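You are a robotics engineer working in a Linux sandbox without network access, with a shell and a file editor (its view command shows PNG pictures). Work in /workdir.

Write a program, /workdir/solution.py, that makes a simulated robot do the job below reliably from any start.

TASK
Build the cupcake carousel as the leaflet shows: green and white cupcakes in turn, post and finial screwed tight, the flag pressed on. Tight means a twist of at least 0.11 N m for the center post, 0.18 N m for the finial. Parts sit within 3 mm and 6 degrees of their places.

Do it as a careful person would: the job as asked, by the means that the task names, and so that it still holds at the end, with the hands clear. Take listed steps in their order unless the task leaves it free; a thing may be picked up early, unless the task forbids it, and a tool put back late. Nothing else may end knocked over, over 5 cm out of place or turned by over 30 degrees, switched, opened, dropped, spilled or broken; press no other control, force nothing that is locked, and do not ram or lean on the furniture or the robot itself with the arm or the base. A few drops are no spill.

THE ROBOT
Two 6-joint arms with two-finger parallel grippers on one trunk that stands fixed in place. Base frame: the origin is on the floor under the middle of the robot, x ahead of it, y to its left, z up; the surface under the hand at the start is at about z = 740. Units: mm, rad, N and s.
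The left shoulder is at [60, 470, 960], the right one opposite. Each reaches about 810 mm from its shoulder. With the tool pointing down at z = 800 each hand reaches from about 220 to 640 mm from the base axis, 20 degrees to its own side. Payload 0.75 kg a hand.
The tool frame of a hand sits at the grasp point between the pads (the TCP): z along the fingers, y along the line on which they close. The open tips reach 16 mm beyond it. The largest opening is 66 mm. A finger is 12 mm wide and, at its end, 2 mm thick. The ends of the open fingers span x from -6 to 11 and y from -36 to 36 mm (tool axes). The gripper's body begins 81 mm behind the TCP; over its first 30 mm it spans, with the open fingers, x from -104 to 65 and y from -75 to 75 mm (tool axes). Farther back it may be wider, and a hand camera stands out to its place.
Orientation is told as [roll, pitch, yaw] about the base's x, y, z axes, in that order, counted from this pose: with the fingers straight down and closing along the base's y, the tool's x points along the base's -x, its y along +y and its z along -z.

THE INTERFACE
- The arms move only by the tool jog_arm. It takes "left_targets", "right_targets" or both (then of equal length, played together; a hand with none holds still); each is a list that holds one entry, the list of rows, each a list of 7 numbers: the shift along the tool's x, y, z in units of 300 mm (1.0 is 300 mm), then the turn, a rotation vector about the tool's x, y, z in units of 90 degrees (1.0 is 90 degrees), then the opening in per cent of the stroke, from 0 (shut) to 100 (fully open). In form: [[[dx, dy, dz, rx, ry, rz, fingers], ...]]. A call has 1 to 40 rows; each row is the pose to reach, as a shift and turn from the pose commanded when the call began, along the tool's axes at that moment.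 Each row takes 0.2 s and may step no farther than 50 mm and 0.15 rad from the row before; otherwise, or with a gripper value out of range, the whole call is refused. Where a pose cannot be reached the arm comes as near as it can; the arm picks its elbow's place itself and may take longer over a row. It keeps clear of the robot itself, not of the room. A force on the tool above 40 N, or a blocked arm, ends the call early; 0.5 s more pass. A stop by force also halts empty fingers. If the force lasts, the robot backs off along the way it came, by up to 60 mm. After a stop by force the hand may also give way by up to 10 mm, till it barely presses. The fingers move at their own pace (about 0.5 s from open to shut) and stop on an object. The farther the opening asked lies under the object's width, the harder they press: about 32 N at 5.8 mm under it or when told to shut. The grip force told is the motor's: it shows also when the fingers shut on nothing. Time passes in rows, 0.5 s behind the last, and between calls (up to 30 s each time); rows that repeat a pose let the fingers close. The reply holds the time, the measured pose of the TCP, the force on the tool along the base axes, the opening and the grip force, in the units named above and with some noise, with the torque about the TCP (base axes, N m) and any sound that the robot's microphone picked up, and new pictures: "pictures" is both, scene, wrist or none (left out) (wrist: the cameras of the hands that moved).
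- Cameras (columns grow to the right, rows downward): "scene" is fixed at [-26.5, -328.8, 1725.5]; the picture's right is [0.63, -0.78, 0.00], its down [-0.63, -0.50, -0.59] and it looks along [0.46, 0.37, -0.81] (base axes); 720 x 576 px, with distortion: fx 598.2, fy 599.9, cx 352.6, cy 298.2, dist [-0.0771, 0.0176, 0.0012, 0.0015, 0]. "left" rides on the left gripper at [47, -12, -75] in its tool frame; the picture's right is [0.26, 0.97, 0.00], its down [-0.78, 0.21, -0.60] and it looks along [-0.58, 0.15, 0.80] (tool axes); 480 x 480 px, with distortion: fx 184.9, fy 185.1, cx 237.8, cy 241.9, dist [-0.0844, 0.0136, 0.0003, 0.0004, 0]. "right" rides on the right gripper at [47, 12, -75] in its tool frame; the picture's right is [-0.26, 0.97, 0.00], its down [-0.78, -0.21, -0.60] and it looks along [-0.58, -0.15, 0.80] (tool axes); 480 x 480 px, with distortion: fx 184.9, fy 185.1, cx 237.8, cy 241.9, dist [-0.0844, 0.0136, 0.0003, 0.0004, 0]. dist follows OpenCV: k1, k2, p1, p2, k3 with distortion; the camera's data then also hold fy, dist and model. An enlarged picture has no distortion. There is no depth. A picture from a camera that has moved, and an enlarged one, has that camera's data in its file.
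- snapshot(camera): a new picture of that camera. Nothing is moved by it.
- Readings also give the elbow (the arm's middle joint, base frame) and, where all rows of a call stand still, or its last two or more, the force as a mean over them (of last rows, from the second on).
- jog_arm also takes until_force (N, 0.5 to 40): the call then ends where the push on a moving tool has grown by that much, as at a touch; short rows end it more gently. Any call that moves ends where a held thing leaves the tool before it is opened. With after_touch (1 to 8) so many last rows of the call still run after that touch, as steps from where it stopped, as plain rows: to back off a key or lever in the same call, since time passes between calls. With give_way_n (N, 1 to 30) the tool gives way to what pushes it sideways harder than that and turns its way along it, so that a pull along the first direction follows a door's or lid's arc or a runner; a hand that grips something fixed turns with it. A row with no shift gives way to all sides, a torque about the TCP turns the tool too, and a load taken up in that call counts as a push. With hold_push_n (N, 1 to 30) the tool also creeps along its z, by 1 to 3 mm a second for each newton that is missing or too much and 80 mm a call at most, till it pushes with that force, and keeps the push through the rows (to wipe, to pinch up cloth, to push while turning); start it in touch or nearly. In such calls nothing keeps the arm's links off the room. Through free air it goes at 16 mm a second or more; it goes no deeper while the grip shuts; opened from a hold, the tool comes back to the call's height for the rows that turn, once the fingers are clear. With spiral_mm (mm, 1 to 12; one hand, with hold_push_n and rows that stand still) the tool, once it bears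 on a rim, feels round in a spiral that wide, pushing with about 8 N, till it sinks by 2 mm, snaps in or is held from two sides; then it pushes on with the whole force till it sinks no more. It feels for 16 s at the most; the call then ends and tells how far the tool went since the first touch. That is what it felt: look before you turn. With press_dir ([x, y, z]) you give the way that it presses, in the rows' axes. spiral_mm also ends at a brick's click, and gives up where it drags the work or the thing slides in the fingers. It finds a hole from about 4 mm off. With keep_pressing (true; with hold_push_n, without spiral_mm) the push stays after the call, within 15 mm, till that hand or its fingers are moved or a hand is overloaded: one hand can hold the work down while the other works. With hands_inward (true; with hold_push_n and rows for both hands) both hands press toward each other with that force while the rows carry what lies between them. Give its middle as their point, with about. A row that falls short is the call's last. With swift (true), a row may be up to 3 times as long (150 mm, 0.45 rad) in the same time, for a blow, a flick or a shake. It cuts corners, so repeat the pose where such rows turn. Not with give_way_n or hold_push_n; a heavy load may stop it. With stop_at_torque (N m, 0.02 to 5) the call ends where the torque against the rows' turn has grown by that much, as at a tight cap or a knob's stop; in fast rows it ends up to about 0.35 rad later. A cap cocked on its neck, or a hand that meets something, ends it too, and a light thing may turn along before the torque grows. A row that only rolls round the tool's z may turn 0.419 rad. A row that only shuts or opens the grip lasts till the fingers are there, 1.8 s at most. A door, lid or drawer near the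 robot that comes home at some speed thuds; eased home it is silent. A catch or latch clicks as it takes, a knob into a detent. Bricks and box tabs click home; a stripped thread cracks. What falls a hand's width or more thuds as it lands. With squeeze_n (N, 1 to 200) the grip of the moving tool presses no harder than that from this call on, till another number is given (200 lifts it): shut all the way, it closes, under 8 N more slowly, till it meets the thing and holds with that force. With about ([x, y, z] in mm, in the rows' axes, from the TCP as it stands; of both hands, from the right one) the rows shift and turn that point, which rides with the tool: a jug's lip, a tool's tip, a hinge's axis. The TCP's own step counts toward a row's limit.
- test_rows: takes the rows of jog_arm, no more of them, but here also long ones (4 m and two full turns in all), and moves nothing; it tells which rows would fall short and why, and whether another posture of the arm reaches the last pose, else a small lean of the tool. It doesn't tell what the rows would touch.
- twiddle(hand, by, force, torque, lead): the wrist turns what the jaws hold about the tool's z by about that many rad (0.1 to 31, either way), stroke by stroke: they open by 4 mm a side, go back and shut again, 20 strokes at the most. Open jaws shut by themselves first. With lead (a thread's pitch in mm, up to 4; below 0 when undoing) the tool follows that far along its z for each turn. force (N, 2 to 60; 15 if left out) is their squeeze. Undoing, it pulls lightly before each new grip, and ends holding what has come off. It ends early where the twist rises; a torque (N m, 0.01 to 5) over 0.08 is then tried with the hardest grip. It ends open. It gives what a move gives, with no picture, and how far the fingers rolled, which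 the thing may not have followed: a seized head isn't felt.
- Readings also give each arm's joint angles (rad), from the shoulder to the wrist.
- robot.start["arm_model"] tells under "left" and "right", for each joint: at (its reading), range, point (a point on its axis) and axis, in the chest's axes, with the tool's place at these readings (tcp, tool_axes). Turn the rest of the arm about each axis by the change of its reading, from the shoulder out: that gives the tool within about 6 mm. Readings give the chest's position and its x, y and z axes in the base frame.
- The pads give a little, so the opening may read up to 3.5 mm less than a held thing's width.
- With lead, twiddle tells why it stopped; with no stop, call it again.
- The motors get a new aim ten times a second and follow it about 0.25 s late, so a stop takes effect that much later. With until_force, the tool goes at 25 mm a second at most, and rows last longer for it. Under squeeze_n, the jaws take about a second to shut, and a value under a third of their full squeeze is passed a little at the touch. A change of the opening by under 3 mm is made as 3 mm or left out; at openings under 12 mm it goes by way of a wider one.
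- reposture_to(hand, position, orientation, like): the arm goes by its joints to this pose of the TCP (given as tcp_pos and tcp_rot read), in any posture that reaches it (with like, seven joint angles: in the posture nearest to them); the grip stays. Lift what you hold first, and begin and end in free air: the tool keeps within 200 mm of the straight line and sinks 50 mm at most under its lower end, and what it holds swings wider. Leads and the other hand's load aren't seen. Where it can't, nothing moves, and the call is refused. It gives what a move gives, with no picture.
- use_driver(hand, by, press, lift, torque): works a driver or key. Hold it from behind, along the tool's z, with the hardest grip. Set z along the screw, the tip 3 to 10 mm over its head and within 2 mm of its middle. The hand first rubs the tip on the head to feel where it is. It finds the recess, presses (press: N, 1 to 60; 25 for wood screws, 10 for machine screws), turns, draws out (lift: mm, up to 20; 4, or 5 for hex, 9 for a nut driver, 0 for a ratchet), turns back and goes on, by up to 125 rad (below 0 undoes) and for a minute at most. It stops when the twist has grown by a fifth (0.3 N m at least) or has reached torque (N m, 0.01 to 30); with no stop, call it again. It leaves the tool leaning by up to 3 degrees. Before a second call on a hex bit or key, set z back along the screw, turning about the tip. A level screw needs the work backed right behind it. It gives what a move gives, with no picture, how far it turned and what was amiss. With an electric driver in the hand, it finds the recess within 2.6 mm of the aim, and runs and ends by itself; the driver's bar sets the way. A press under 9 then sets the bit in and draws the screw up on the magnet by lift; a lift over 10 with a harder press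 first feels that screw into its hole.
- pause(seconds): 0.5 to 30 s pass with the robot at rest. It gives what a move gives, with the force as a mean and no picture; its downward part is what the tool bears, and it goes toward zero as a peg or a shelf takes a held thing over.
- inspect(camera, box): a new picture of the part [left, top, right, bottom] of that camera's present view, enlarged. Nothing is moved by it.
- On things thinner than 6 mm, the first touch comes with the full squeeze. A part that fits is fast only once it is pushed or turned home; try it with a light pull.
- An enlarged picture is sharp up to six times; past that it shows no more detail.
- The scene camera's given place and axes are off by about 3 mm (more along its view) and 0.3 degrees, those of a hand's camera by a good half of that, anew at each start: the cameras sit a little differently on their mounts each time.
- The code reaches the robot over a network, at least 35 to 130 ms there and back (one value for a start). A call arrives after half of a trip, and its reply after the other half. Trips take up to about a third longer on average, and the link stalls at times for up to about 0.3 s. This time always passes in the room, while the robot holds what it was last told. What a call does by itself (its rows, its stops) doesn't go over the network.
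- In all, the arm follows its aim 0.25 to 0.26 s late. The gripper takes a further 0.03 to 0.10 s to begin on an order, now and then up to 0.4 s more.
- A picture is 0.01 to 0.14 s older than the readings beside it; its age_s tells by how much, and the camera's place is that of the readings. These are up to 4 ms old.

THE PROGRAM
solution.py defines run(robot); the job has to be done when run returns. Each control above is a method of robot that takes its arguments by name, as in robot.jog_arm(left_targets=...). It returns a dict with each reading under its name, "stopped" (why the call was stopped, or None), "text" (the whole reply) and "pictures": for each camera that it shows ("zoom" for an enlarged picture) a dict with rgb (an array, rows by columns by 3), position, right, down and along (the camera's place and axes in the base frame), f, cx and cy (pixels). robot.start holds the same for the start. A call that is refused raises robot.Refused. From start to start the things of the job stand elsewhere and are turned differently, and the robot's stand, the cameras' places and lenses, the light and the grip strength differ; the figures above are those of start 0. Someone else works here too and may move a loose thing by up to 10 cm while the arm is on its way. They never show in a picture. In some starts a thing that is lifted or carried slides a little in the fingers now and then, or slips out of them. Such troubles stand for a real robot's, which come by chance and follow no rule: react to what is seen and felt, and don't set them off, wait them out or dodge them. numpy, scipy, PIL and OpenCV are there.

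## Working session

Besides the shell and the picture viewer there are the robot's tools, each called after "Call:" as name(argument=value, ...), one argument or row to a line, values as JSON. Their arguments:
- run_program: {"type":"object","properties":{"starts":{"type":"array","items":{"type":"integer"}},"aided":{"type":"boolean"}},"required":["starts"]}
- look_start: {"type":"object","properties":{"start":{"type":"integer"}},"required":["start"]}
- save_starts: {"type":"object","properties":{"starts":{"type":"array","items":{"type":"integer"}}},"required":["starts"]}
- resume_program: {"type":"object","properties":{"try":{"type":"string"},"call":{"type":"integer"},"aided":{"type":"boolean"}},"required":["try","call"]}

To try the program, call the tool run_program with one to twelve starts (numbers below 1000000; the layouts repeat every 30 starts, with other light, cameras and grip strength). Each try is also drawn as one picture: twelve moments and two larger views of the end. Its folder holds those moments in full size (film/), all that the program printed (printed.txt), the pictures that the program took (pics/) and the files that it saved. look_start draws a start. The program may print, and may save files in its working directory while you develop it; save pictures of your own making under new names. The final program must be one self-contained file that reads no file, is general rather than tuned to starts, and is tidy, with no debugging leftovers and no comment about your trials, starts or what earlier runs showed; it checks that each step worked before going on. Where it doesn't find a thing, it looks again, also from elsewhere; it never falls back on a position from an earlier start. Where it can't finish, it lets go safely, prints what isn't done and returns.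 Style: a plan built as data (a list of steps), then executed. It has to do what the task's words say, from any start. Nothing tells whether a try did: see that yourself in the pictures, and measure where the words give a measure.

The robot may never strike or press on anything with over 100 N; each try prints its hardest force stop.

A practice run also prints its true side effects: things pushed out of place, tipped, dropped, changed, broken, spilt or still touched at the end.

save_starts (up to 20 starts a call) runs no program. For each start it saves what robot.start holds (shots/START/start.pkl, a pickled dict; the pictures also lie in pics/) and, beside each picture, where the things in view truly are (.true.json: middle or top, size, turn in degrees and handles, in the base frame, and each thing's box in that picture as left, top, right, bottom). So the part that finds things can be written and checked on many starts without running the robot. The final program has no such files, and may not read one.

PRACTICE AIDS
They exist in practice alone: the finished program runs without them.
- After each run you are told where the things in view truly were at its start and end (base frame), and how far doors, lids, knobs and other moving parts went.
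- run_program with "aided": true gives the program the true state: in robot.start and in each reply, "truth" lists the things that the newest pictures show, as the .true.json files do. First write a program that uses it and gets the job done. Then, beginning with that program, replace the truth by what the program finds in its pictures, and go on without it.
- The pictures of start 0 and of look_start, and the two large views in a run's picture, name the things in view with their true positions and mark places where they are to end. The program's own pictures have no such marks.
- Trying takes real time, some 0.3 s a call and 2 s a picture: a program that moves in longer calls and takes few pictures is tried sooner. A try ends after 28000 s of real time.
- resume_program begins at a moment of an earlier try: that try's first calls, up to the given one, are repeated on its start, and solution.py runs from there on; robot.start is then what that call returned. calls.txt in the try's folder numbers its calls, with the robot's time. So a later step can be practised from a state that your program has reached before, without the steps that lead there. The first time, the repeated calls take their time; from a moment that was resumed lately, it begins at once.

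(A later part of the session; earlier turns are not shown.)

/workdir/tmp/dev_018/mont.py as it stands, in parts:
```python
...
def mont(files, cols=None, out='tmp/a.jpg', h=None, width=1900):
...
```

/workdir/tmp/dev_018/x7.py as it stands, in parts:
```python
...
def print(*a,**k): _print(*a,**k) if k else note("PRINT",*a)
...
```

Call:
run_program(
  starts=[20,21,22,23,24,25,26,27,28,29],
)

```text
start 20: the program ran to its end; ended at 1422 s after 929 calls; force stops 0; side effects: none; picture: runs/018_start20/film.png
truly, at the start (base frame, mm): mirror drum middle [305.0, -339.0, 800.0], turned 0.0 degrees; mini cupcake middle [419.0, 311.0, 766.0], turned -59.0 degrees; mini cupcake middle [488.0, 578.0, 766.0], turned 39.0 degrees; mini cupcake middle [447.0, 450.0, 766.0], turned -107.0 degrees; mini cupcake middle [337.0, 360.0, 766.0], turned -64.0 degrees; mini cupcake middle [362.0, 530.0, 766.0], turned 180.0 degrees; mini cupcake middle [688.0, 350.0, 766.0], turned 129.0 degrees; twisted pole middle [530.0, 454.0, 810.0], turned -74.0 degrees; twisted pole middle [541.0, 415.0, 810.0], turned -74.0 degrees; twisted pole middle [552.0, 377.0, 810.0], turned -74.0 degrees; twisted pole middle [563.0, 339.0, 810.0], turned -74.0 degrees; twisted pole middle [575.0, 300.0, 810.0], turned -74.0 degrees; twisted pole middle [586.0, 262.0, 810.0], turned -74.0 degrees; striped canopy middle [570.0, -224.0, 774.0], turned -91.0 degrees; center post middle [355.0, -125.0, 842.0], turned -97.0 degrees; finial middle [376.0, -376.0, 754.0], turned -103.0 degrees
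truly, at the end (base frame, mm): mini cupcake middle [562.0, 101.0, 786.0], turned 82.0 degrees; mini cupcake middle [529.0, 44.0, 786.0], turned 48.0 degrees; mini cupcake middle [462.0, 42.0, 786.0], turned -92.0 degrees; mini cupcake middle [528.0, 159.0, 786.0], turned 112.0 degrees; mini cupcake middle [461.0, 158.0, 786.0], turned -105.0 degrees; mini cupcake middle [428.0, 100.0, 786.0], turned -165.0 degrees; twisted pole middle [582.0, 51.0, 828.0], turned 17.0 degrees; twisted pole middle [582.0, 151.0, 828.0], turned -105.0 degrees; twisted pole middle [495.0, 1.0, 828.0], turned -111.0 degrees; twisted pole middle [409.0, 50.0, 828.0], turned -88.0 degrees; twisted pole middle [494.0, 201.0, 828.0], turned -73.0 degrees; twisted pole middle [408.0, 150.0, 828.0], turned -74.0 degrees; striped canopy middle [495.0, 101.0, 900.0], turned 30.0 degrees; finial middle [495.0, 101.0, 953.0], turned -152.0 degrees; pennant flag middle [487.0, 87.0, 991.0], turned -120.0 degrees; pole block middle [556.0, 359.0, 750.0], turned -74.0 degrees
Trying again: the white cupcake is not home.
The carousel is built.

start 21: the program ran to its end; ended at 1437 s after 910 calls; force stops 0; side effects: none; picture: runs/018_start21/film.png
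truly, at the start (base frame, mm): mirror drum middle [320.0, -314.0, 800.0], turned -173.0 degrees; mini cupcake middle [719.0, 321.0, 766.0], turned 156.0 degrees; mini cupcake middle [296.0, 340.0, 766.0], turned 3.0 degrees; mini cupcake middle [489.0, 335.0, 766.0], turned 97.0 degrees; mini cupcake middle [426.0, 572.0, 766.0], turned -16.0 degrees; mini cupcake middle [374.0, 454.0, 766.0], turned 4.0 degrees; mini cupcake middle [337.0, 272.0, 766.0], turned -156.0 degrees; twisted pole middle [611.0, 555.0, 810.0], turned -88.0 degrees; twisted pole middle [612.0, 515.0, 810.0], turned -88.0 degrees; twisted pole middle [613.0, 475.0, 810.0], turned -88.0 degrees; twisted pole middle [614.0, 435.0, 810.0], turned -88.0 degrees; twisted pole middle [615.0, 395.0, 810.0], turned -88.0 degrees; twisted pole middle [616.0, 355.0, 810.0], turned -88.0 degrees; striped canopy middle [545.0, -270.0, 774.0], turned 22.0 degrees; center post middle [345.0, -64.0, 842.0], turned -96.0 degrees; finial middle [474.0, -18.0, 754.0], turned 33.0 degrees
truly, at the end (base frame, mm): mirror drum middle [494.0, 150.0, 820.0], turned -166.0 degrees; mini cupcake middle [529.0, 93.0, 786.0], turned 174.0 degrees; mini cupcake middle [462.0, 92.0, 786.0], turned 134.0 degrees; mini cupcake middle [427.0, 150.0, 786.0], turned -162.0 degrees; twisted pole middle [494.0, 251.0, 828.0], turned -88.0 degrees; twisted pole middle [408.0, 101.0, 828.0], turned -97.0 degrees; twisted pole middle [408.0, 200.0, 828.0], turned -96.0 degrees; twisted pole middle [495.0, 51.0, 828.0], turned -119.0 degrees; twisted pole middle [581.0, 201.0, 828.0], turned -112.0 degrees; twisted pole middle [582.0, 101.0, 828.0], turned -97.0 degrees; striped canopy middle [495.0, 151.0, 900.0], turned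 -30.0 degrees; center post middle [495.0, 151.0, 852.0], turned -95.0 degrees; finial middle [495.0, 151.0, 953.0], turned -134.0 degrees; pennant flag middle [502.0, 165.0, 991.0], turned 63.0 degrees
The carousel is built.

start 22: the program ran to its end; ended at 1581 s after 967 calls; force stops 4, the hardest at 40 N; side effects: none; picture: runs/018_start22/film.png
truly, at the start (base frame, mm): mirror drum middle [325.0, -471.0, 800.0], turned 133.0 degrees; mini cupcake middle [319.0, 21.0, 766.0], turned 113.0 degrees; mini cupcake middle [748.0, 193.0, 766.0], turned -99.0 degrees; mini cupcake middle [434.0, 156.0, 766.0], turned 163.0 degrees; mini cupcake middle [351.0, 126.0, 766.0], turned 61.0 degrees; mini cupcake middle [408.0, 365.0, 766.0], turned 101.0 degrees; mini cupcake middle [361.0, 222.0, 766.0], turned 64.0 degrees; twisted pole middle [514.0, 328.0, 810.0], turned -78.0 degrees; twisted pole middle [523.0, 289.0, 810.0], turned -78.0 degrees; twisted pole middle [531.0, 250.0, 810.0], turned -78.0 degrees; twisted pole middle [540.0, 211.0, 810.0], turned -78.0 degrees; twisted pole middle [548.0, 172.0, 810.0], turned -78.0 degrees; twisted pole middle [557.0, 133.0, 810.0], turned -78.0 degrees; striped canopy middle [571.0, -451.0, 774.0], turned 108.0 degrees; center post middle [357.0, -244.0, 842.0], turned -88.0 degrees; finial middle [345.0, -134.0, 754.0], turned -16.0 degrees
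truly, at the end (base frame, mm): mirror drum middle [496.0, -50.0, 820.0], turned -55.0 degrees; mini cupcake middle [563.0, -49.0, 786.0], turned 83.0 degrees; mini cupcake middle [428.0, -50.0, 786.0], turned -94.0 degrees; mini cupcake middle [462.0, 7.0, 786.0], turned 169.0 degrees; mini cupcake middle [530.0, -108.0, 786.0], turned 66.0 degrees; mini cupcake middle [462.0, -108.0, 786.0], turned -30.0 degrees; twisted pole middle [582.0, 0.0, 828.0], turned 26.0 degrees; twisted pole middle [495.0, -150.0, 828.0], turned -100.0 degrees; twisted pole middle [495.0, 50.0, 828.0], turned -93.0 degrees; twisted pole middle [582.0, -100.0, 828.0], turned -154.0 degrees; twisted pole middle [409.0, -100.0, 828.0], turned -101.0 degrees; twisted pole middle [409.0, 0.0, 828.0], turned -85.0 degrees; striped canopy middle [496.0, -49.0, 900.0], turned -30.0 degrees; center post middle [495.0, -50.0, 852.0], turned -80.0 degrees; finial middle [394.0, -136.0, 754.0], turned 173.0 degrees; pennant flag middle [379.0, -386.0, 780.0], turned 2.0 degrees
Trying again: the canopy does not go into its place.
Trying again: the right arm was stopped: stopped in row 7 (right hand): the held thing left the tool; the commanded pose is now the measured one.
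Trying again: the finial slipped out of the fingers.
Trying again: no hand can bring a finial to its place.
Trying again: no hand can bring a finial to its place.
Trying again: the hand does not get to the finial.
Trying again: the right arm was stopped: stopped in row 1 (right hand): the force on the tool passed its limit at 40 N (the readings are from after the stop); the commanded pose is now the measured one.
Trying again: the right arm was stopped: stopped in row 1 (right hand): the force on the tool passed its limit at 40 N (the readings are from after the stop); the commanded pose is now the measured one.
Trying again: the right arm was stopped: stopped in row 1 (right hand): the force on the tool passed its limit at 40 N (the readings are from after the stop); the commanded pose is now the measured one.
Trying again: the right arm was stopped: stopped in row 1 (right hand): the force on the tool passed its limit at 40 N (the readings are from after the stop); the commanded pose is now the measured one.
Trying again: no hand can bring a finial to its place.
Giving up: no hand can bring a finial to its place.
Not done: finial, flag.

start 23: the program ran to its end; ended at 1524 s after 1074 calls; force stops 0; side effects: none; picture: runs/018_start23/film.png
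truly, at the start (base frame, mm): mirror drum middle [403.0, -430.0, 800.0], turned -83.0 degrees; mini cupcake middle [328.0, -28.0, 766.0], turned -78.0 degrees; mini cupcake middle [376.0, 335.0, 766.0], turned 2.0 degrees; mini cupcake middle [458.0, 238.0, 766.0], turned -25.0 degrees; mini cupcake middle [365.0, 165.0, 766.0], turned 139.0 degrees; mini cupcake middle [395.0, 468.0, 766.0], turned 119.0 degrees; mini cupcake middle [481.0, 318.0, 766.0], turned 134.0 degrees; twisted pole middle [630.0, 405.0, 810.0], turned -85.0 degrees; twisted pole middle [633.0, 365.0, 810.0], turned -85.0 degrees; twisted pole middle [636.0, 325.0, 810.0], turned -85.0 degrees; twisted pole middle [640.0, 285.0, 810.0], turned -85.0 degrees; twisted pole middle [643.0, 245.0, 810.0], turned -85.0 degrees; twisted pole middle [646.0, 205.0, 810.0], turned -85.0 degrees; striped canopy middle [571.0, -266.0, 774.0], turned -172.0 degrees; center post middle [369.0, -225.0, 842.0], turned -86.0 degrees; finial middle [340.0, -413.0, 754.0], turned -124.0 degrees
truly, at the end (base frame, mm): mirror drum middle [496.0, -1.0, 820.0], turned -165.0 degrees; mini cupcake middle [462.0, -59.0, 786.0], turned -123.0 degrees; mini cupcake middle [532.0, 55.0, 786.0], turned 90.0 degrees; mini cupcake middle [465.0, 56.0, 786.0], turned -21.0 degrees; mini cupcake middle [529.0, -61.0, 786.0], turned 137.0 degrees; mini cupcake middle [563.0, -4.0, 786.0], turned -97.0 degrees; mini cupcake middle [430.0, -1.0, 786.0], turned 90.0 degrees; twisted pole middle [582.0, -54.0, 828.0], turned -123.0 degrees; twisted pole middle [584.0, 46.0, 828.0], turned -112.0 degrees; twisted pole middle [494.0, -101.0, 828.0], turned -116.0 degrees; twisted pole middle [499.0, 98.0, 828.0], turned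 -93.0 degrees; twisted pole middle [409.0, -50.0, 828.0], turned -115.0 degrees; twisted pole middle [411.0, 50.0, 828.0], turned -100.0 degrees; striped canopy middle [496.0, -1.0, 900.0], turned -151.0 degrees; center post middle [497.0, -2.0, 852.0], turned -87.0 degrees; finial middle [497.0, -2.0, 953.0], turned -107.0 degrees
Trying again: the green cupcake does not go into its place.
Trying again: the white cupcake is not where it was.
The carousel is built.

start 24: the program ran to its end; ended at 1436 s after 978 calls; force stops 0; side effects: none; picture: runs/018_start24/film.png
truly, at the start (base frame, mm): mirror drum middle [471.0, -369.0, 800.0], turned -125.0 degrees; mini cupcake middle [422.0, 336.0, 766.0], turned -130.0 degrees; mini cupcake middle [488.0, 257.0, 766.0], turned 75.0 degrees; mini cupcake middle [510.0, 535.0, 766.0], turned 16.0 degrees; mini cupcake middle [534.0, 354.0, 766.0], turned 178.0 degrees; mini cupcake middle [483.0, 432.0, 766.0], turned 8.0 degrees; mini cupcake middle [702.0, 198.0, 766.0], turned 79.0 degrees; twisted pole middle [655.0, 531.0, 810.0], turned -103.0 degrees; twisted pole middle [646.0, 492.0, 810.0], turned -103.0 degrees; twisted pole middle [637.0, 453.0, 810.0], turned -103.0 degrees; twisted pole middle [628.0, 414.0, 810.0], turned -103.0 degrees; twisted pole middle [620.0, 375.0, 810.0], turned -103.0 degrees; twisted pole middle [611.0, 336.0, 810.0], turned -103.0 degrees; striped canopy middle [620.0, -167.0, 774.0], turned -80.0 degrees; center post middle [381.0, -68.0, 842.0], turned -90.0 degrees; finial middle [550.0, -348.0, 754.0], turned -46.0 degrees
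truly, at the end (base frame, mm): mirror drum middle [544.0, 101.0, 820.0], turned -88.0 degrees; mini cupcake middle [578.0, 44.0, 786.0], turned -145.0 degrees; mini cupcake middle [512.0, 43.0, 786.0], turned -143.0 degrees; mini cupcake middle [478.0, 100.0, 786.0], turned 107.0 degrees; twisted pole middle [459.0, 152.0, 828.0], turned -110.0 degrees; twisted pole middle [458.0, 52.0, 828.0], turned -136.0 degrees; twisted pole middle [546.0, 201.0, 828.0], turned -120.0 degrees; twisted pole middle [544.0, 1.0, 828.0], turned -155.0 degrees; twisted pole middle [632.0, 150.0, 828.0], turned -157.0 degrees; twisted pole middle [631.0, 50.0, 828.0], turned -160.0 degrees; striped canopy middle [545.0, 101.0, 900.0], turned -32.0 degrees; center post middle [545.0, 101.0, 852.0], turned -73.0 degrees; finial middle [545.0, 101.0, 953.0], turned -156.0 degrees; pennant flag middle [535.0, 114.0, 991.0], turned 126.0 degrees
Trying again: the canopy does not go into its place.
The carousel is built.

start 25: the program ran to its end; ended at 1305 s after 902 calls; force stops 0; side effects: none; picture: runs/018_start25/film.png
truly, at the start (base frame, mm): mirror drum middle [329.0, -402.0, 800.0], turned -153.0 degrees; mini cupcake middle [507.0, 312.0, 766.0], turned 112.0 degrees; mini cupcake middle [587.0, 256.0, 766.0], turned -178.0 degrees; mini cupcake middle [575.0, 456.0, 766.0], turned 113.0 degrees; mini cupcake middle [452.0, 387.0, 766.0], turned 101.0 degrees; mini cupcake middle [502.0, 518.0, 766.0], turned 57.0 degrees; mini cupcake middle [334.0, 407.0, 766.0], turned 142.0 degrees; twisted pole middle [682.0, 474.0, 810.0], turned -89.0 degrees; twisted pole middle [683.0, 434.0, 810.0], turned -89.0 degrees; twisted pole middle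 [684.0, 394.0, 810.0], turned -89.0 degrees; twisted pole middle [684.0, 354.0, 810.0], turned -89.0 degrees; twisted pole middle [685.0, 314.0, 810.0], turned -89.0 degrees; twisted pole middle [686.0, 274.0, 810.0], turned -89.0 degrees; striped canopy middle [586.0, -218.0, 774.0], turned -100.0 degrees; center post middle [375.0, -157.0, 842.0], turned -94.0 degrees; finial middle [347.0, -209.0, 764.0], turned 72.0 degrees
truly, at the end (base frame, mm): mirror drum middle [495.0, 100.0, 820.0], turned 121.0 degrees; mini cupcake middle [562.0, 99.0, 786.0], turned 134.0 degrees; mini cupcake middle [528.0, 42.0, 786.0], turned -131.0 degrees; mini cupcake middle [462.0, 158.0, 786.0], turned 104.0 degrees; mini cupcake middle [529.0, 158.0, 786.0], turned 48.0 degrees; mini cupcake middle [461.0, 42.0, 786.0], turned 65.0 degrees; mini cupcake middle [428.0, 100.0, 786.0], turned -98.0 degrees; twisted pole middle [581.0, 50.0, 828.0], turned -98.0 degrees; twisted pole middle [582.0, 150.0, 828.0], turned -112.0 degrees; twisted pole middle [494.0, 0.0, 828.0], turned -127.0 degrees; twisted pole middle [495.0, 200.0, 828.0], turned -68.0 degrees; twisted pole middle [408.0, 50.0, 828.0], turned -97.0 degrees; twisted pole middle [408.0, 150.0, 828.0], turned -67.0 degrees; striped canopy middle [495.0, 100.0, 900.0], turned -30.0 degrees; center post middle [495.0, 100.0, 852.0], turned -117.0 degrees; finial middle [495.0, 100.0, 953.0], turned 159.0 degrees
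Trying again: the green cupcake is not where it was.
The carousel is built.

start 26: the program ran to its end; ended at 1424 s after 1036 calls; force stops 0; side effects: none; picture: runs/018_start26/film.png
truly, at the start (base frame, mm): mirror drum middle [577.0, -130.0, 800.0], turned -136.0 degrees; mini cupcake middle [450.0, 421.0, 766.0], turned -60.0 degrees; mini cupcake middle [490.0, 513.0, 766.0], turned 41.0 degrees; mini cupcake middle [726.0, 248.0, 766.0], turned 10.0 degrees; mini cupcake middle [332.0, 113.0, 766.0], turned 170.0 degrees; mini cupcake middle [675.0, 486.0, 766.0], turned -138.0 degrees; mini cupcake middle [426.0, 335.0, 766.0], turned 67.0 degrees; twisted pole middle [567.0, 400.0, 810.0], turned -89.0 degrees; twisted pole middle [568.0, 360.0, 810.0], turned -89.0 degrees; twisted pole middle [569.0, 320.0, 810.0], turned -89.0 degrees; twisted pole middle [570.0, 280.0, 810.0], turned -89.0 degrees; twisted pole middle [571.0, 240.0, 810.0], turned -89.0 degrees; twisted pole middle [572.0, 200.0, 810.0], turned -89.0 degrees; striped canopy middle [574.0, -319.0, 774.0], turned 172.0 degrees; center post middle [334.0, -152.0, 842.0], turned -78.0 degrees; finial middle [298.0, -386.0, 754.0], turned 125.0 degrees
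truly, at the end (base frame, mm): mirror drum middle [495.0, 50.0, 820.0], turned -165.0 degrees; mini cupcake middle [562.0, 49.0, 786.0], turned -46.0 degrees; mini cupcake middle [428.0, 50.0, 786.0], turned 1.0 degrees; mini cupcake middle [461.0, 107.0, 786.0], turned 43.0 degrees; mini cupcake middle [528.0, -9.0, 786.0], turned 152.0 degrees; mini cupcake middle [462.0, -9.0, 786.0], turned -153.0 degrees; mini cupcake middle [529.0, 107.0, 786.0], turned 21.0 degrees; twisted pole middle [582.0, -1.0, 828.0], turned -112.0 degrees; twisted pole middle [582.0, 99.0, 828.0], turned -103.0 degrees; twisted pole middle [495.0, -50.0, 828.0], turned -125.0 degrees; twisted pole middle [495.0, 150.0, 828.0], turned -92.0 degrees; twisted pole middle [408.0, 0.0, 828.0], turned -103.0 degrees; twisted pole middle [409.0, 100.0, 828.0], turned -82.0 degrees; striped canopy middle [495.0, 49.0, 900.0], turned 150.0 degrees; center post middle [495.0, 50.0, 852.0], turned 132.0 degrees; finial middle [495.0, 50.0, 953.0], turned -89.0 degrees
Trying again: the right arm was stopped: stopped in row 5 (right hand): the held thing left the tool; the commanded pose is now the measured one.
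Trying again: the canopy slipped out of the fingers.
The carousel is built.

start 27: the program ran to its end; ended at 1302 s after 896 calls; force stops 0; side effects: none; picture: runs/018_start27/film.png
truly, at the start (base frame, mm): mirror drum middle [303.0, -326.0, 800.0], turned -95.0 degrees; mini cupcake middle [614.0, 200.0, 766.0], turned 64.0 degrees; mini cupcake middle [339.0, 309.0, 766.0], turned 81.0 degrees; mini cupcake middle [284.0, 27.0, 766.0], turned -85.0 degrees; mini cupcake middle [456.0, 518.0, 766.0], turned -137.0 degrees; mini cupcake middle [404.0, 417.0, 766.0], turned -97.0 degrees; mini cupcake middle [660.0, 271.0, 766.0], turned 60.0 degrees; twisted pole middle [561.0, 497.0, 810.0], turned -93.0 degrees; twisted pole middle [559.0, 457.0, 810.0], turned -93.0 degrees; twisted pole middle [558.0, 417.0, 810.0], turned -93.0 degrees; twisted pole middle [556.0, 377.0, 810.0], turned -93.0 degrees; twisted pole middle [554.0, 337.0, 810.0], turned -93.0 degrees; twisted pole middle [552.0, 297.0, 810.0], turned -93.0 degrees; striped canopy middle [531.0, -223.0, 774.0], turned -174.0 degrees; center post middle [275.0, -47.0, 842.0], turned -89.0 degrees; finial middle [373.0, -52.0, 754.0], turned -82.0 degrees
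truly, at the end (base frame, mm): mini cupcake middle [512.0, 99.0, 786.0], turned -11.0 degrees; mini cupcake middle [479.0, 158.0, 786.0], turned -175.0 degrees; mini cupcake middle [478.0, 42.0, 786.0], turned 74.0 degrees; mini cupcake middle [412.0, 158.0, 786.0], turned -105.0 degrees; mini cupcake middle [378.0, 101.0, 786.0], turned 45.0 degrees; twisted pole middle [443.0, 0.0, 828.0], turned -139.0 degrees; twisted pole middle [531.0, 150.0, 828.0], turned -71.0 degrees; twisted pole middle [445.0, 200.0, 828.0], turned -92.0 degrees; twisted pole middle [358.0, 150.0, 828.0], turned -99.0 degrees; twisted pole middle [357.0, 51.0, 828.0], turned -122.0 degrees; twisted pole middle [531.0, 49.0, 828.0], turned -100.0 degrees; striped canopy middle [444.0, 100.0, 900.0], turned -31.0 degrees; finial middle [444.0, 100.0, 953.0], turned 160.0 degrees; pennant flag middle [430.0, 94.0, 991.0], turned -156.0 degrees; peg block middle [276.0, -118.0, 750.0], turned -89.0 degrees
The carousel is built.

start 28: the program ran to its end; ended at 1463 s after 969 calls; force stops 0; side effects: none; picture: runs/018_start28/film.png
truly, at the start (base frame, mm): mirror drum middle [429.0, -404.0, 800.0], turned -72.0 degrees; mini cupcake middle [275.0, -176.0, 766.0], turned 42.0 degrees; mini cupcake middle [349.0, 225.0, 766.0], turned -103.0 degrees; mini cupcake middle [389.0, 124.0, 766.0], turned -82.0 degrees; mini cupcake middle [650.0, 155.0, 766.0], turned -120.0 degrees; mini cupcake middle [678.0, 295.0, 766.0], turned -92.0 degrees; mini cupcake middle [459.0, 327.0, 766.0], turned -75.0 degrees; twisted pole middle [560.0, 325.0, 810.0], turned -90.0 degrees; twisted pole middle [560.0, 285.0, 810.0], turned -90.0 degrees; twisted pole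 middle [560.0, 245.0, 810.0], turned -90.0 degrees; twisted pole middle [560.0, 205.0, 810.0], turned -90.0 degrees; twisted pole middle [560.0, 165.0, 810.0], turned -90.0 degrees; twisted pole middle [560.0, 125.0, 810.0], turned -90.0 degrees; striped canopy middle [597.0, -428.0, 774.0], turned -90.0 degrees; center post middle [314.0, -279.0, 842.0], turned -78.0 degrees; finial middle [320.0, -323.0, 764.0], turned -179.0 degrees
truly, at the end (base frame, mm): mini cupcake middle [513.0, -51.0, 786.0], turned -55.0 degrees; mini cupcake middle [480.0, 8.0, 786.0], turned 97.0 degrees; mini cupcake middle [412.0, -108.0, 786.0], turned -38.0 degrees; mini cupcake middle [378.0, -51.0, 786.0], turned -112.0 degrees; mini cupcake middle [479.0, -108.0, 786.0], turned -77.0 degrees; twisted pole middle [446.0, 50.0, 828.0], turned -104.0 degrees; twisted pole middle [444.0, -150.0, 828.0], turned -105.0 degrees; twisted pole middle [531.0, -101.0, 828.0], turned -111.0 degrees; twisted pole middle [532.0, -1.0, 828.0], turned -104.0 degrees; twisted pole middle [359.0, 0.0, 828.0], turned -117.0 degrees; twisted pole middle [358.0, -100.0, 828.0], turned -134.0 degrees; striped canopy middle [445.0, -50.0, 900.0], turned -30.0 degrees; finial middle [445.0, -50.0, 953.0], turned 127.0 degrees; pennant flag middle [430.0, -52.0, 991.0], turned -175.0 degrees
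Trying again: no hand can bring a white cupcake to its place.
The carousel is built.

start 29: the program ran to its end; ended at 1501 s after 1047 calls; force stops 0; side effects: none; picture: runs/018_start29/film.png
truly, at the start (base frame, mm): mirror drum middle [330.0, -370.0, 800.0], turned 90.0 degrees; mini cupcake middle [331.0, 227.0, 766.0], turned -162.0 degrees; mini cupcake middle [472.0, 213.0, 766.0], turned 100.0 degrees; mini cupcake middle [427.0, 299.0, 766.0], turned 105.0 degrees; mini cupcake middle [332.0, 4.0, 766.0], turned 92.0 degrees; mini cupcake middle [404.0, 434.0, 766.0], turned 33.0 degrees; mini cupcake middle [618.0, 503.0, 766.0], turned 34.0 degrees; twisted pole middle [634.0, 407.0, 810.0], turned -110.0 degrees; twisted pole middle [620.0, 369.0, 810.0], turned -110.0 degrees; twisted pole middle [606.0, 332.0, 810.0], turned -110.0 degrees; twisted pole middle [593.0, 294.0, 810.0], turned -110.0 degrees; twisted pole middle [579.0, 257.0, 810.0], turned -110.0 degrees; twisted pole middle [565.0, 219.0, 810.0], turned -110.0 degrees; striped canopy middle [564.0, -228.0, 774.0], turned -93.0 degrees; center post middle [381.0, -155.0, 842.0], turned -98.0 degrees; finial middle [303.0, -97.0, 754.0], turned -136.0 degrees
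truly, at the end (base frame, mm): mirror drum middle [495.0, 51.0, 820.0], turned -83.0 degrees; mini cupcake middle [462.0, -8.0, 786.0], turned 77.0 degrees; mini cupcake middle [428.0, 50.0, 786.0], turned 86.0 degrees; mini cupcake middle [462.0, 108.0, 786.0], turned 104.0 degrees; mini cupcake middle [529.0, -7.0, 786.0], turned 167.0 degrees; mini cupcake middle [562.0, 49.0, 786.0], turned 166.0 degrees; mini cupcake middle [528.0, 107.0, 786.0], turned -48.0 degrees; twisted pole middle [582.0, 100.0, 828.0], turned -140.0 degrees; twisted pole middle [581.0, 0.0, 828.0], turned -126.0 degrees; twisted pole middle [408.0, 100.0, 828.0], turned -127.0 degrees; twisted pole middle [408.0, 0.0, 828.0], turned -146.0 degrees; twisted pole middle [495.0, 150.0, 828.0], turned -103.0 degrees; twisted pole middle [495.0, -50.0, 828.0], turned -163.0 degrees; striped canopy middle [494.0, 50.0, 900.0], turned 30.0 degrees; finial middle [495.0, 50.0, 953.0], turned -167.0 degrees; pennant flag middle [479.0, 46.0, 991.0], turned -167.0 degrees
Trying again: the flag does not go into its place.
Trying again: the flag does not go into its place.
The carousel is built.
```

```bash
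cd /workdir; ls runs/018_start22 runs/018_start22/film; python3 - <<'E'
import cv2,glob,numpy as np
im=cv2.imread('/workdir/runs/018_start22/film.png'); print(im.shape)
E
```

```text
runs/018_start22:
calls.txt
film
film.png
pics
printed.txt
solution.py

runs/018_start22/film:
00_0s.png
01_40s.png
02_108s.png
03_155s.png
04_260s.png
05_361s.png
06_559s.png
07_771s.png
08_948s.png
09_1111s.png
10_1367s.png
11_1581s.png
(1000, 1280, 3)
```

View /workdir/runs/018_start22/film.png

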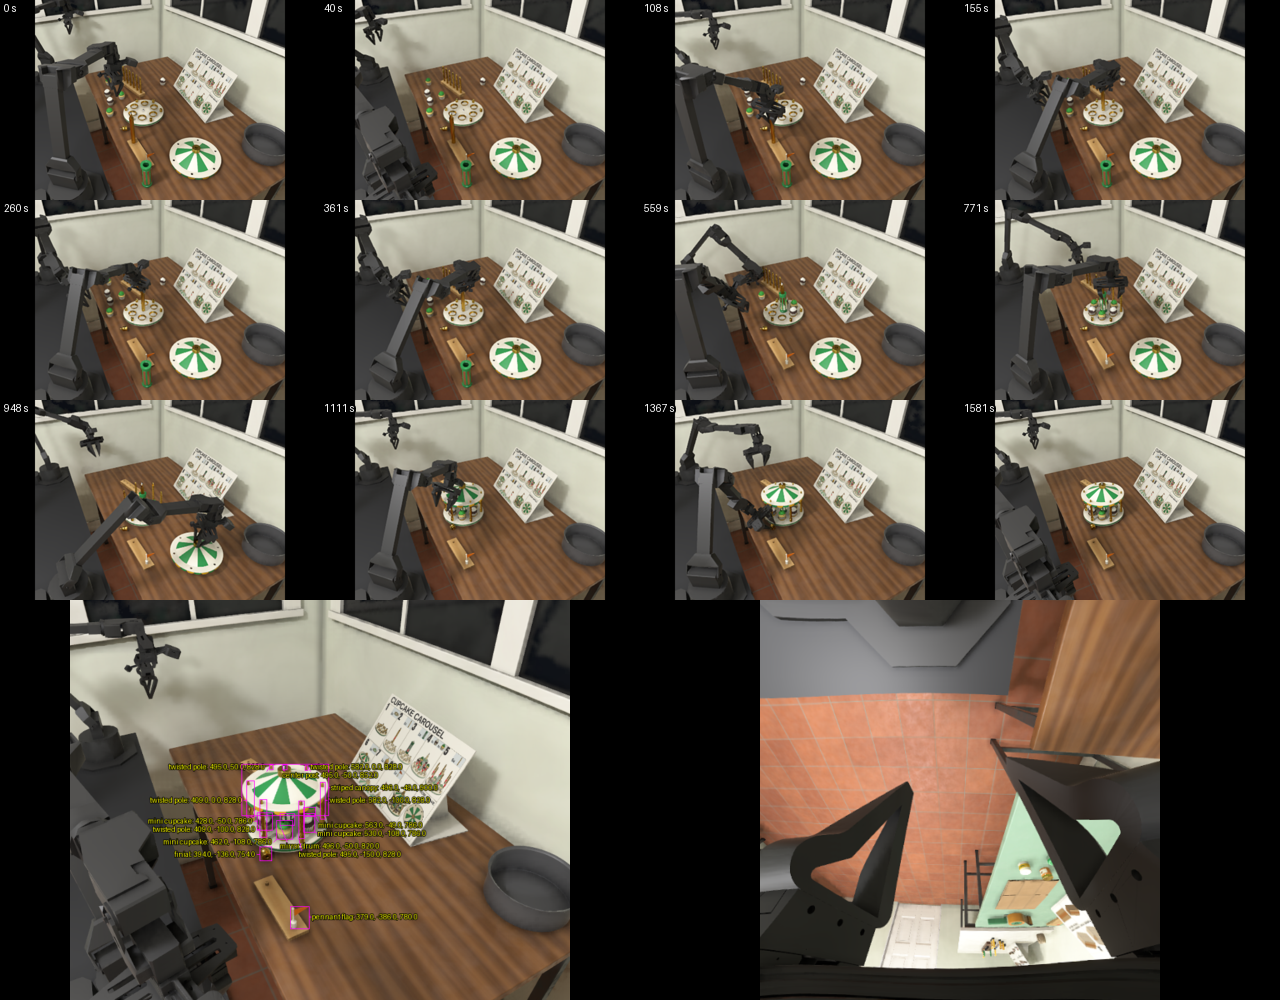

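```bash
cd /workdir && md5sum solution.py tmp/solution_018.py && wc -l solution.py && ls runs | grep 018 && ls runs/018_start23 runs/018_start23/film && cat dev/mont.py
```

```text
79e81168f9f78a9dbd6d3cf77c297471  solution.py
79e81168f9f78a9dbd6d3cf77c297471  tmp/solution_018.py
2091 solution.py
018_start20
018_start21
018_start22
018_start23
018_start24
018_start25
018_start26
018_start27
018_start28
018_start29
runs/018_start23:
calls.txt
film
film.png
pics
printed.txt
solution.py

runs/018_start23/film:
00_0s.png
01_41s.png
02_108s.png
03_154s.png
04_253s.png
05_349s.png
06_554s.png
07_771s.png
08_952s.png
09_1113s.png
10_1368s.png
11_1524s.png
import sys, cv2, numpy as np
def mont(files, cols=None, out='tmp/a.jpg', h=None, width=1900):
    ims=[cv2.imread(f) if isinstance(f,str) else f for f in files]
    if h: ims=[cv2.resize(i,(max(int(i.shape[1]*h/i.shape[0]),1),h),interpolation=cv2.INTER_AREA) for i in ims]
    rows=[[]]
    for i in ims:
        if rows[-1] and (len(rows[-1])==cols if cols else sum(j.shape[1] for j in rows[-1])+i.shape[1]>width): rows.append([])
        rows[-1].append(i)
    W=max(sum(j.shape[1] for j in r) for r in rows); H=[max(j.shape[0] for j in r) for r in rows]
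    M=np.zeros((sum(H),W,3),np.uint8); y=0
    for r,hh in zip(rows,H):
        x=0
        for i in r: M[y:y+i.shape[0],x:x+i.shape[1]]=i; x+=i.shape[1]
        y+=hh
    s=min(1,2000/max(M.shape[:2]))
    if s<1: M=cv2.resize(M,None,fx=s,fy=s,interpolation=cv2.INTER_AREA)
    cv2.imwrite(out,M,[cv2.IMWRITE_JPEG_QUALITY,92])
if __name__=='__main__':
    mont(sys.argv[3:], int(sys.argv[1]) or None, h=int(sys.argv[2]) or None)
```

View /workdir/runs/018_start23/film.png

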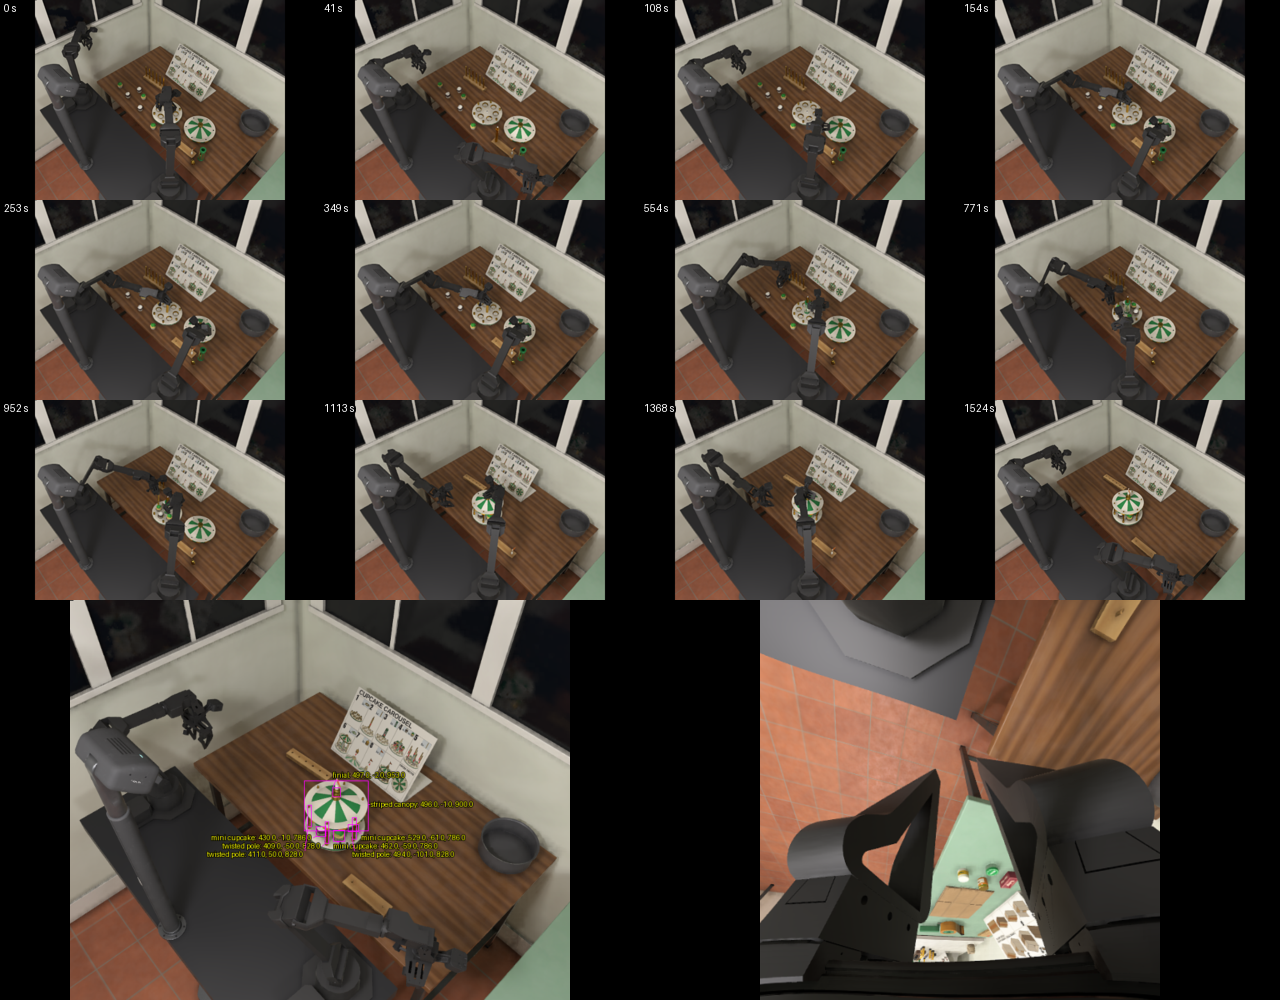

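```bash
cd /workdir && for s in 20 21 23 24 25 26 27 28 29; do echo "== $s"; ls runs/018_start$s/pics | grep png | tail -4 | tr '\n' ' '; echo; tail -3 runs/018_start$s/printed.txt; python3 -c "
import cv2,glob
f=sorted(glob.glob('runs/018_start$s/film/*.png'))[-1]; print(f,cv2.imread(f).shape, cv2.imread('runs/018_start$s/film.png').shape)"; done
```

```text
== 20
974_zoom.png 984_zoom.png 985_zoom.png 986_zoom.png 
Trying again: the white cupcake is not home.
The carousel is built.
runs/018_start20/film/11_1422s.png (400, 640, 3) (1000, 1280, 3)
== 21
954_zoom.png 965_zoom.png 966_zoom.png 967_zoom.png 
The carousel is built.
runs/018_start21/film/11_1437s.png (400, 640, 3) (1000, 1280, 3)
== 23
940_zoom.png 969_zoom.png 970_zoom.png 971_zoom.png 
Trying again: the green cupcake does not go into its place.
Trying again: the white cupcake is not where it was.
The carousel is built.
runs/018_start23/film/11_1524s.png (400, 640, 3) (1000, 1280, 3)
== 24
992_zoom.png 993_zoom.png 998_zoom.png 999_zoom.png 
Trying again: the canopy does not go into its place.
The carousel is built.
runs/018_start24/film/11_1436s.png (400, 640, 3) (1000, 1280, 3)
== 25
947_zoom.png 955_zoom.png 956_zoom.png 957_zoom.png 
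Trying again: the green cupcake is not where it was.
The carousel is built.
runs/018_start25/film/11_1305s.png (400, 640, 3) (1000, 1280, 3)
== 26
928_zoom.png 958_zoom.png 959_zoom.png 960_zoom.png 
Trying again: the right arm was stopped: stopped in row 5 (right hand): the held thing left the tool; the commanded pose is now the measured one.
Trying again: the canopy slipped out of the fingers.
The carousel is built.
runs/018_start26/film/11_1424s.png (400, 640, 3) (1000, 1280, 3)
== 27
940_zoom.png 951_zoom.png 952_zoom.png 953_zoom.png 
The carousel is built.
runs/018_start27/film/11_1302s.png (400, 640, 3) (1000, 1280, 3)
== 28
988_zoom.png 995_zoom.png 996_zoom.png 997_zoom.png 
Trying again: no hand can bring a white cupcake to its place.
The carousel is built.
runs/018_start28/film/11_1463s.png (400, 640, 3) (1000, 1280, 3)
== 29
991_zoom.png 995_zoom.png 996_zoom.png 997_zoom.png 
Trying again: the flag does not go into its place.
Trying again: the flag does not go into its place.
The carousel is built.
runs/018_start29/film/11_1501s.png (400, 640, 3) (1000, 1280, 3)
```

```bash
cd /workdir && python3 - <<'E'
import glob,re,cv2,sys
sys.path.insert(0,'dev')
from mont import mont
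ims=[]
for s in (20,21,23,24,25,26,27,28,29):
    fs=sorted(glob.glob(f'runs/018_start{s}/pics/*.png'),key=lambda f:int(re.findall(r'/(\d+)_',f)[-1]))
    print(s,len(fs),[f.split('/')[-1] for f in fs[-6:]])
    for f in fs[-3:]:
        im=cv2.imread(f); im=cv2.resize(im,(int(im.shape[1]*330/im.shape[0]),330),interpolation=cv2.INTER_AREA)
        cv2.putText(im,f'{s} '+f.split('/')[-1],(4,18),0,.55,(0,255,255),2); ims.append(im)
mont(ims,6)
E
```

```text
20 319 ['972_zoom.png', '973_zoom.png', '974_zoom.png', '984_zoom.png', '985_zoom.png', '986_zoom.png']
21 308 ['952_zoom.png', '953_zoom.png', '954_zoom.png', '965_zoom.png', '966_zoom.png', '967_zoom.png']
23 353 ['1117_zoom.png', '1118_zoom.png', '1119_zoom.png', '1130_zoom.png', '1131_zoom.png', '1132_zoom.png']
24 330 ['1022_zoom.png', '1023_zoom.png', '1024_zoom.png', '1033_zoom.png', '1034_zoom.png', '1035_zoom.png']
25 322 ['945_zoom.png', '946_zoom.png', '947_zoom.png', '955_zoom.png', '956_zoom.png', '957_zoom.png']
26 341 ['1080_zoom.png', '1081_zoom.png', '1082_zoom.png', '1092_zoom.png', '1093_zoom.png', '1094_zoom.png']
27 310 ['938_zoom.png', '939_zoom.png', '940_zoom.png', '951_zoom.png', '952_zoom.png', '953_zoom.png']
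28 342 ['1010_zoom.png', '1011_zoom.png', '1012_zoom.png', '1023_zoom.png', '1024_zoom.png', '1025_zoom.png']
29 344 ['1088_zoom.png', '1089_zoom.png', '1090_zoom.png', '1101_zoom.png', '1102_zoom.png', '1103_zoom.png']
```

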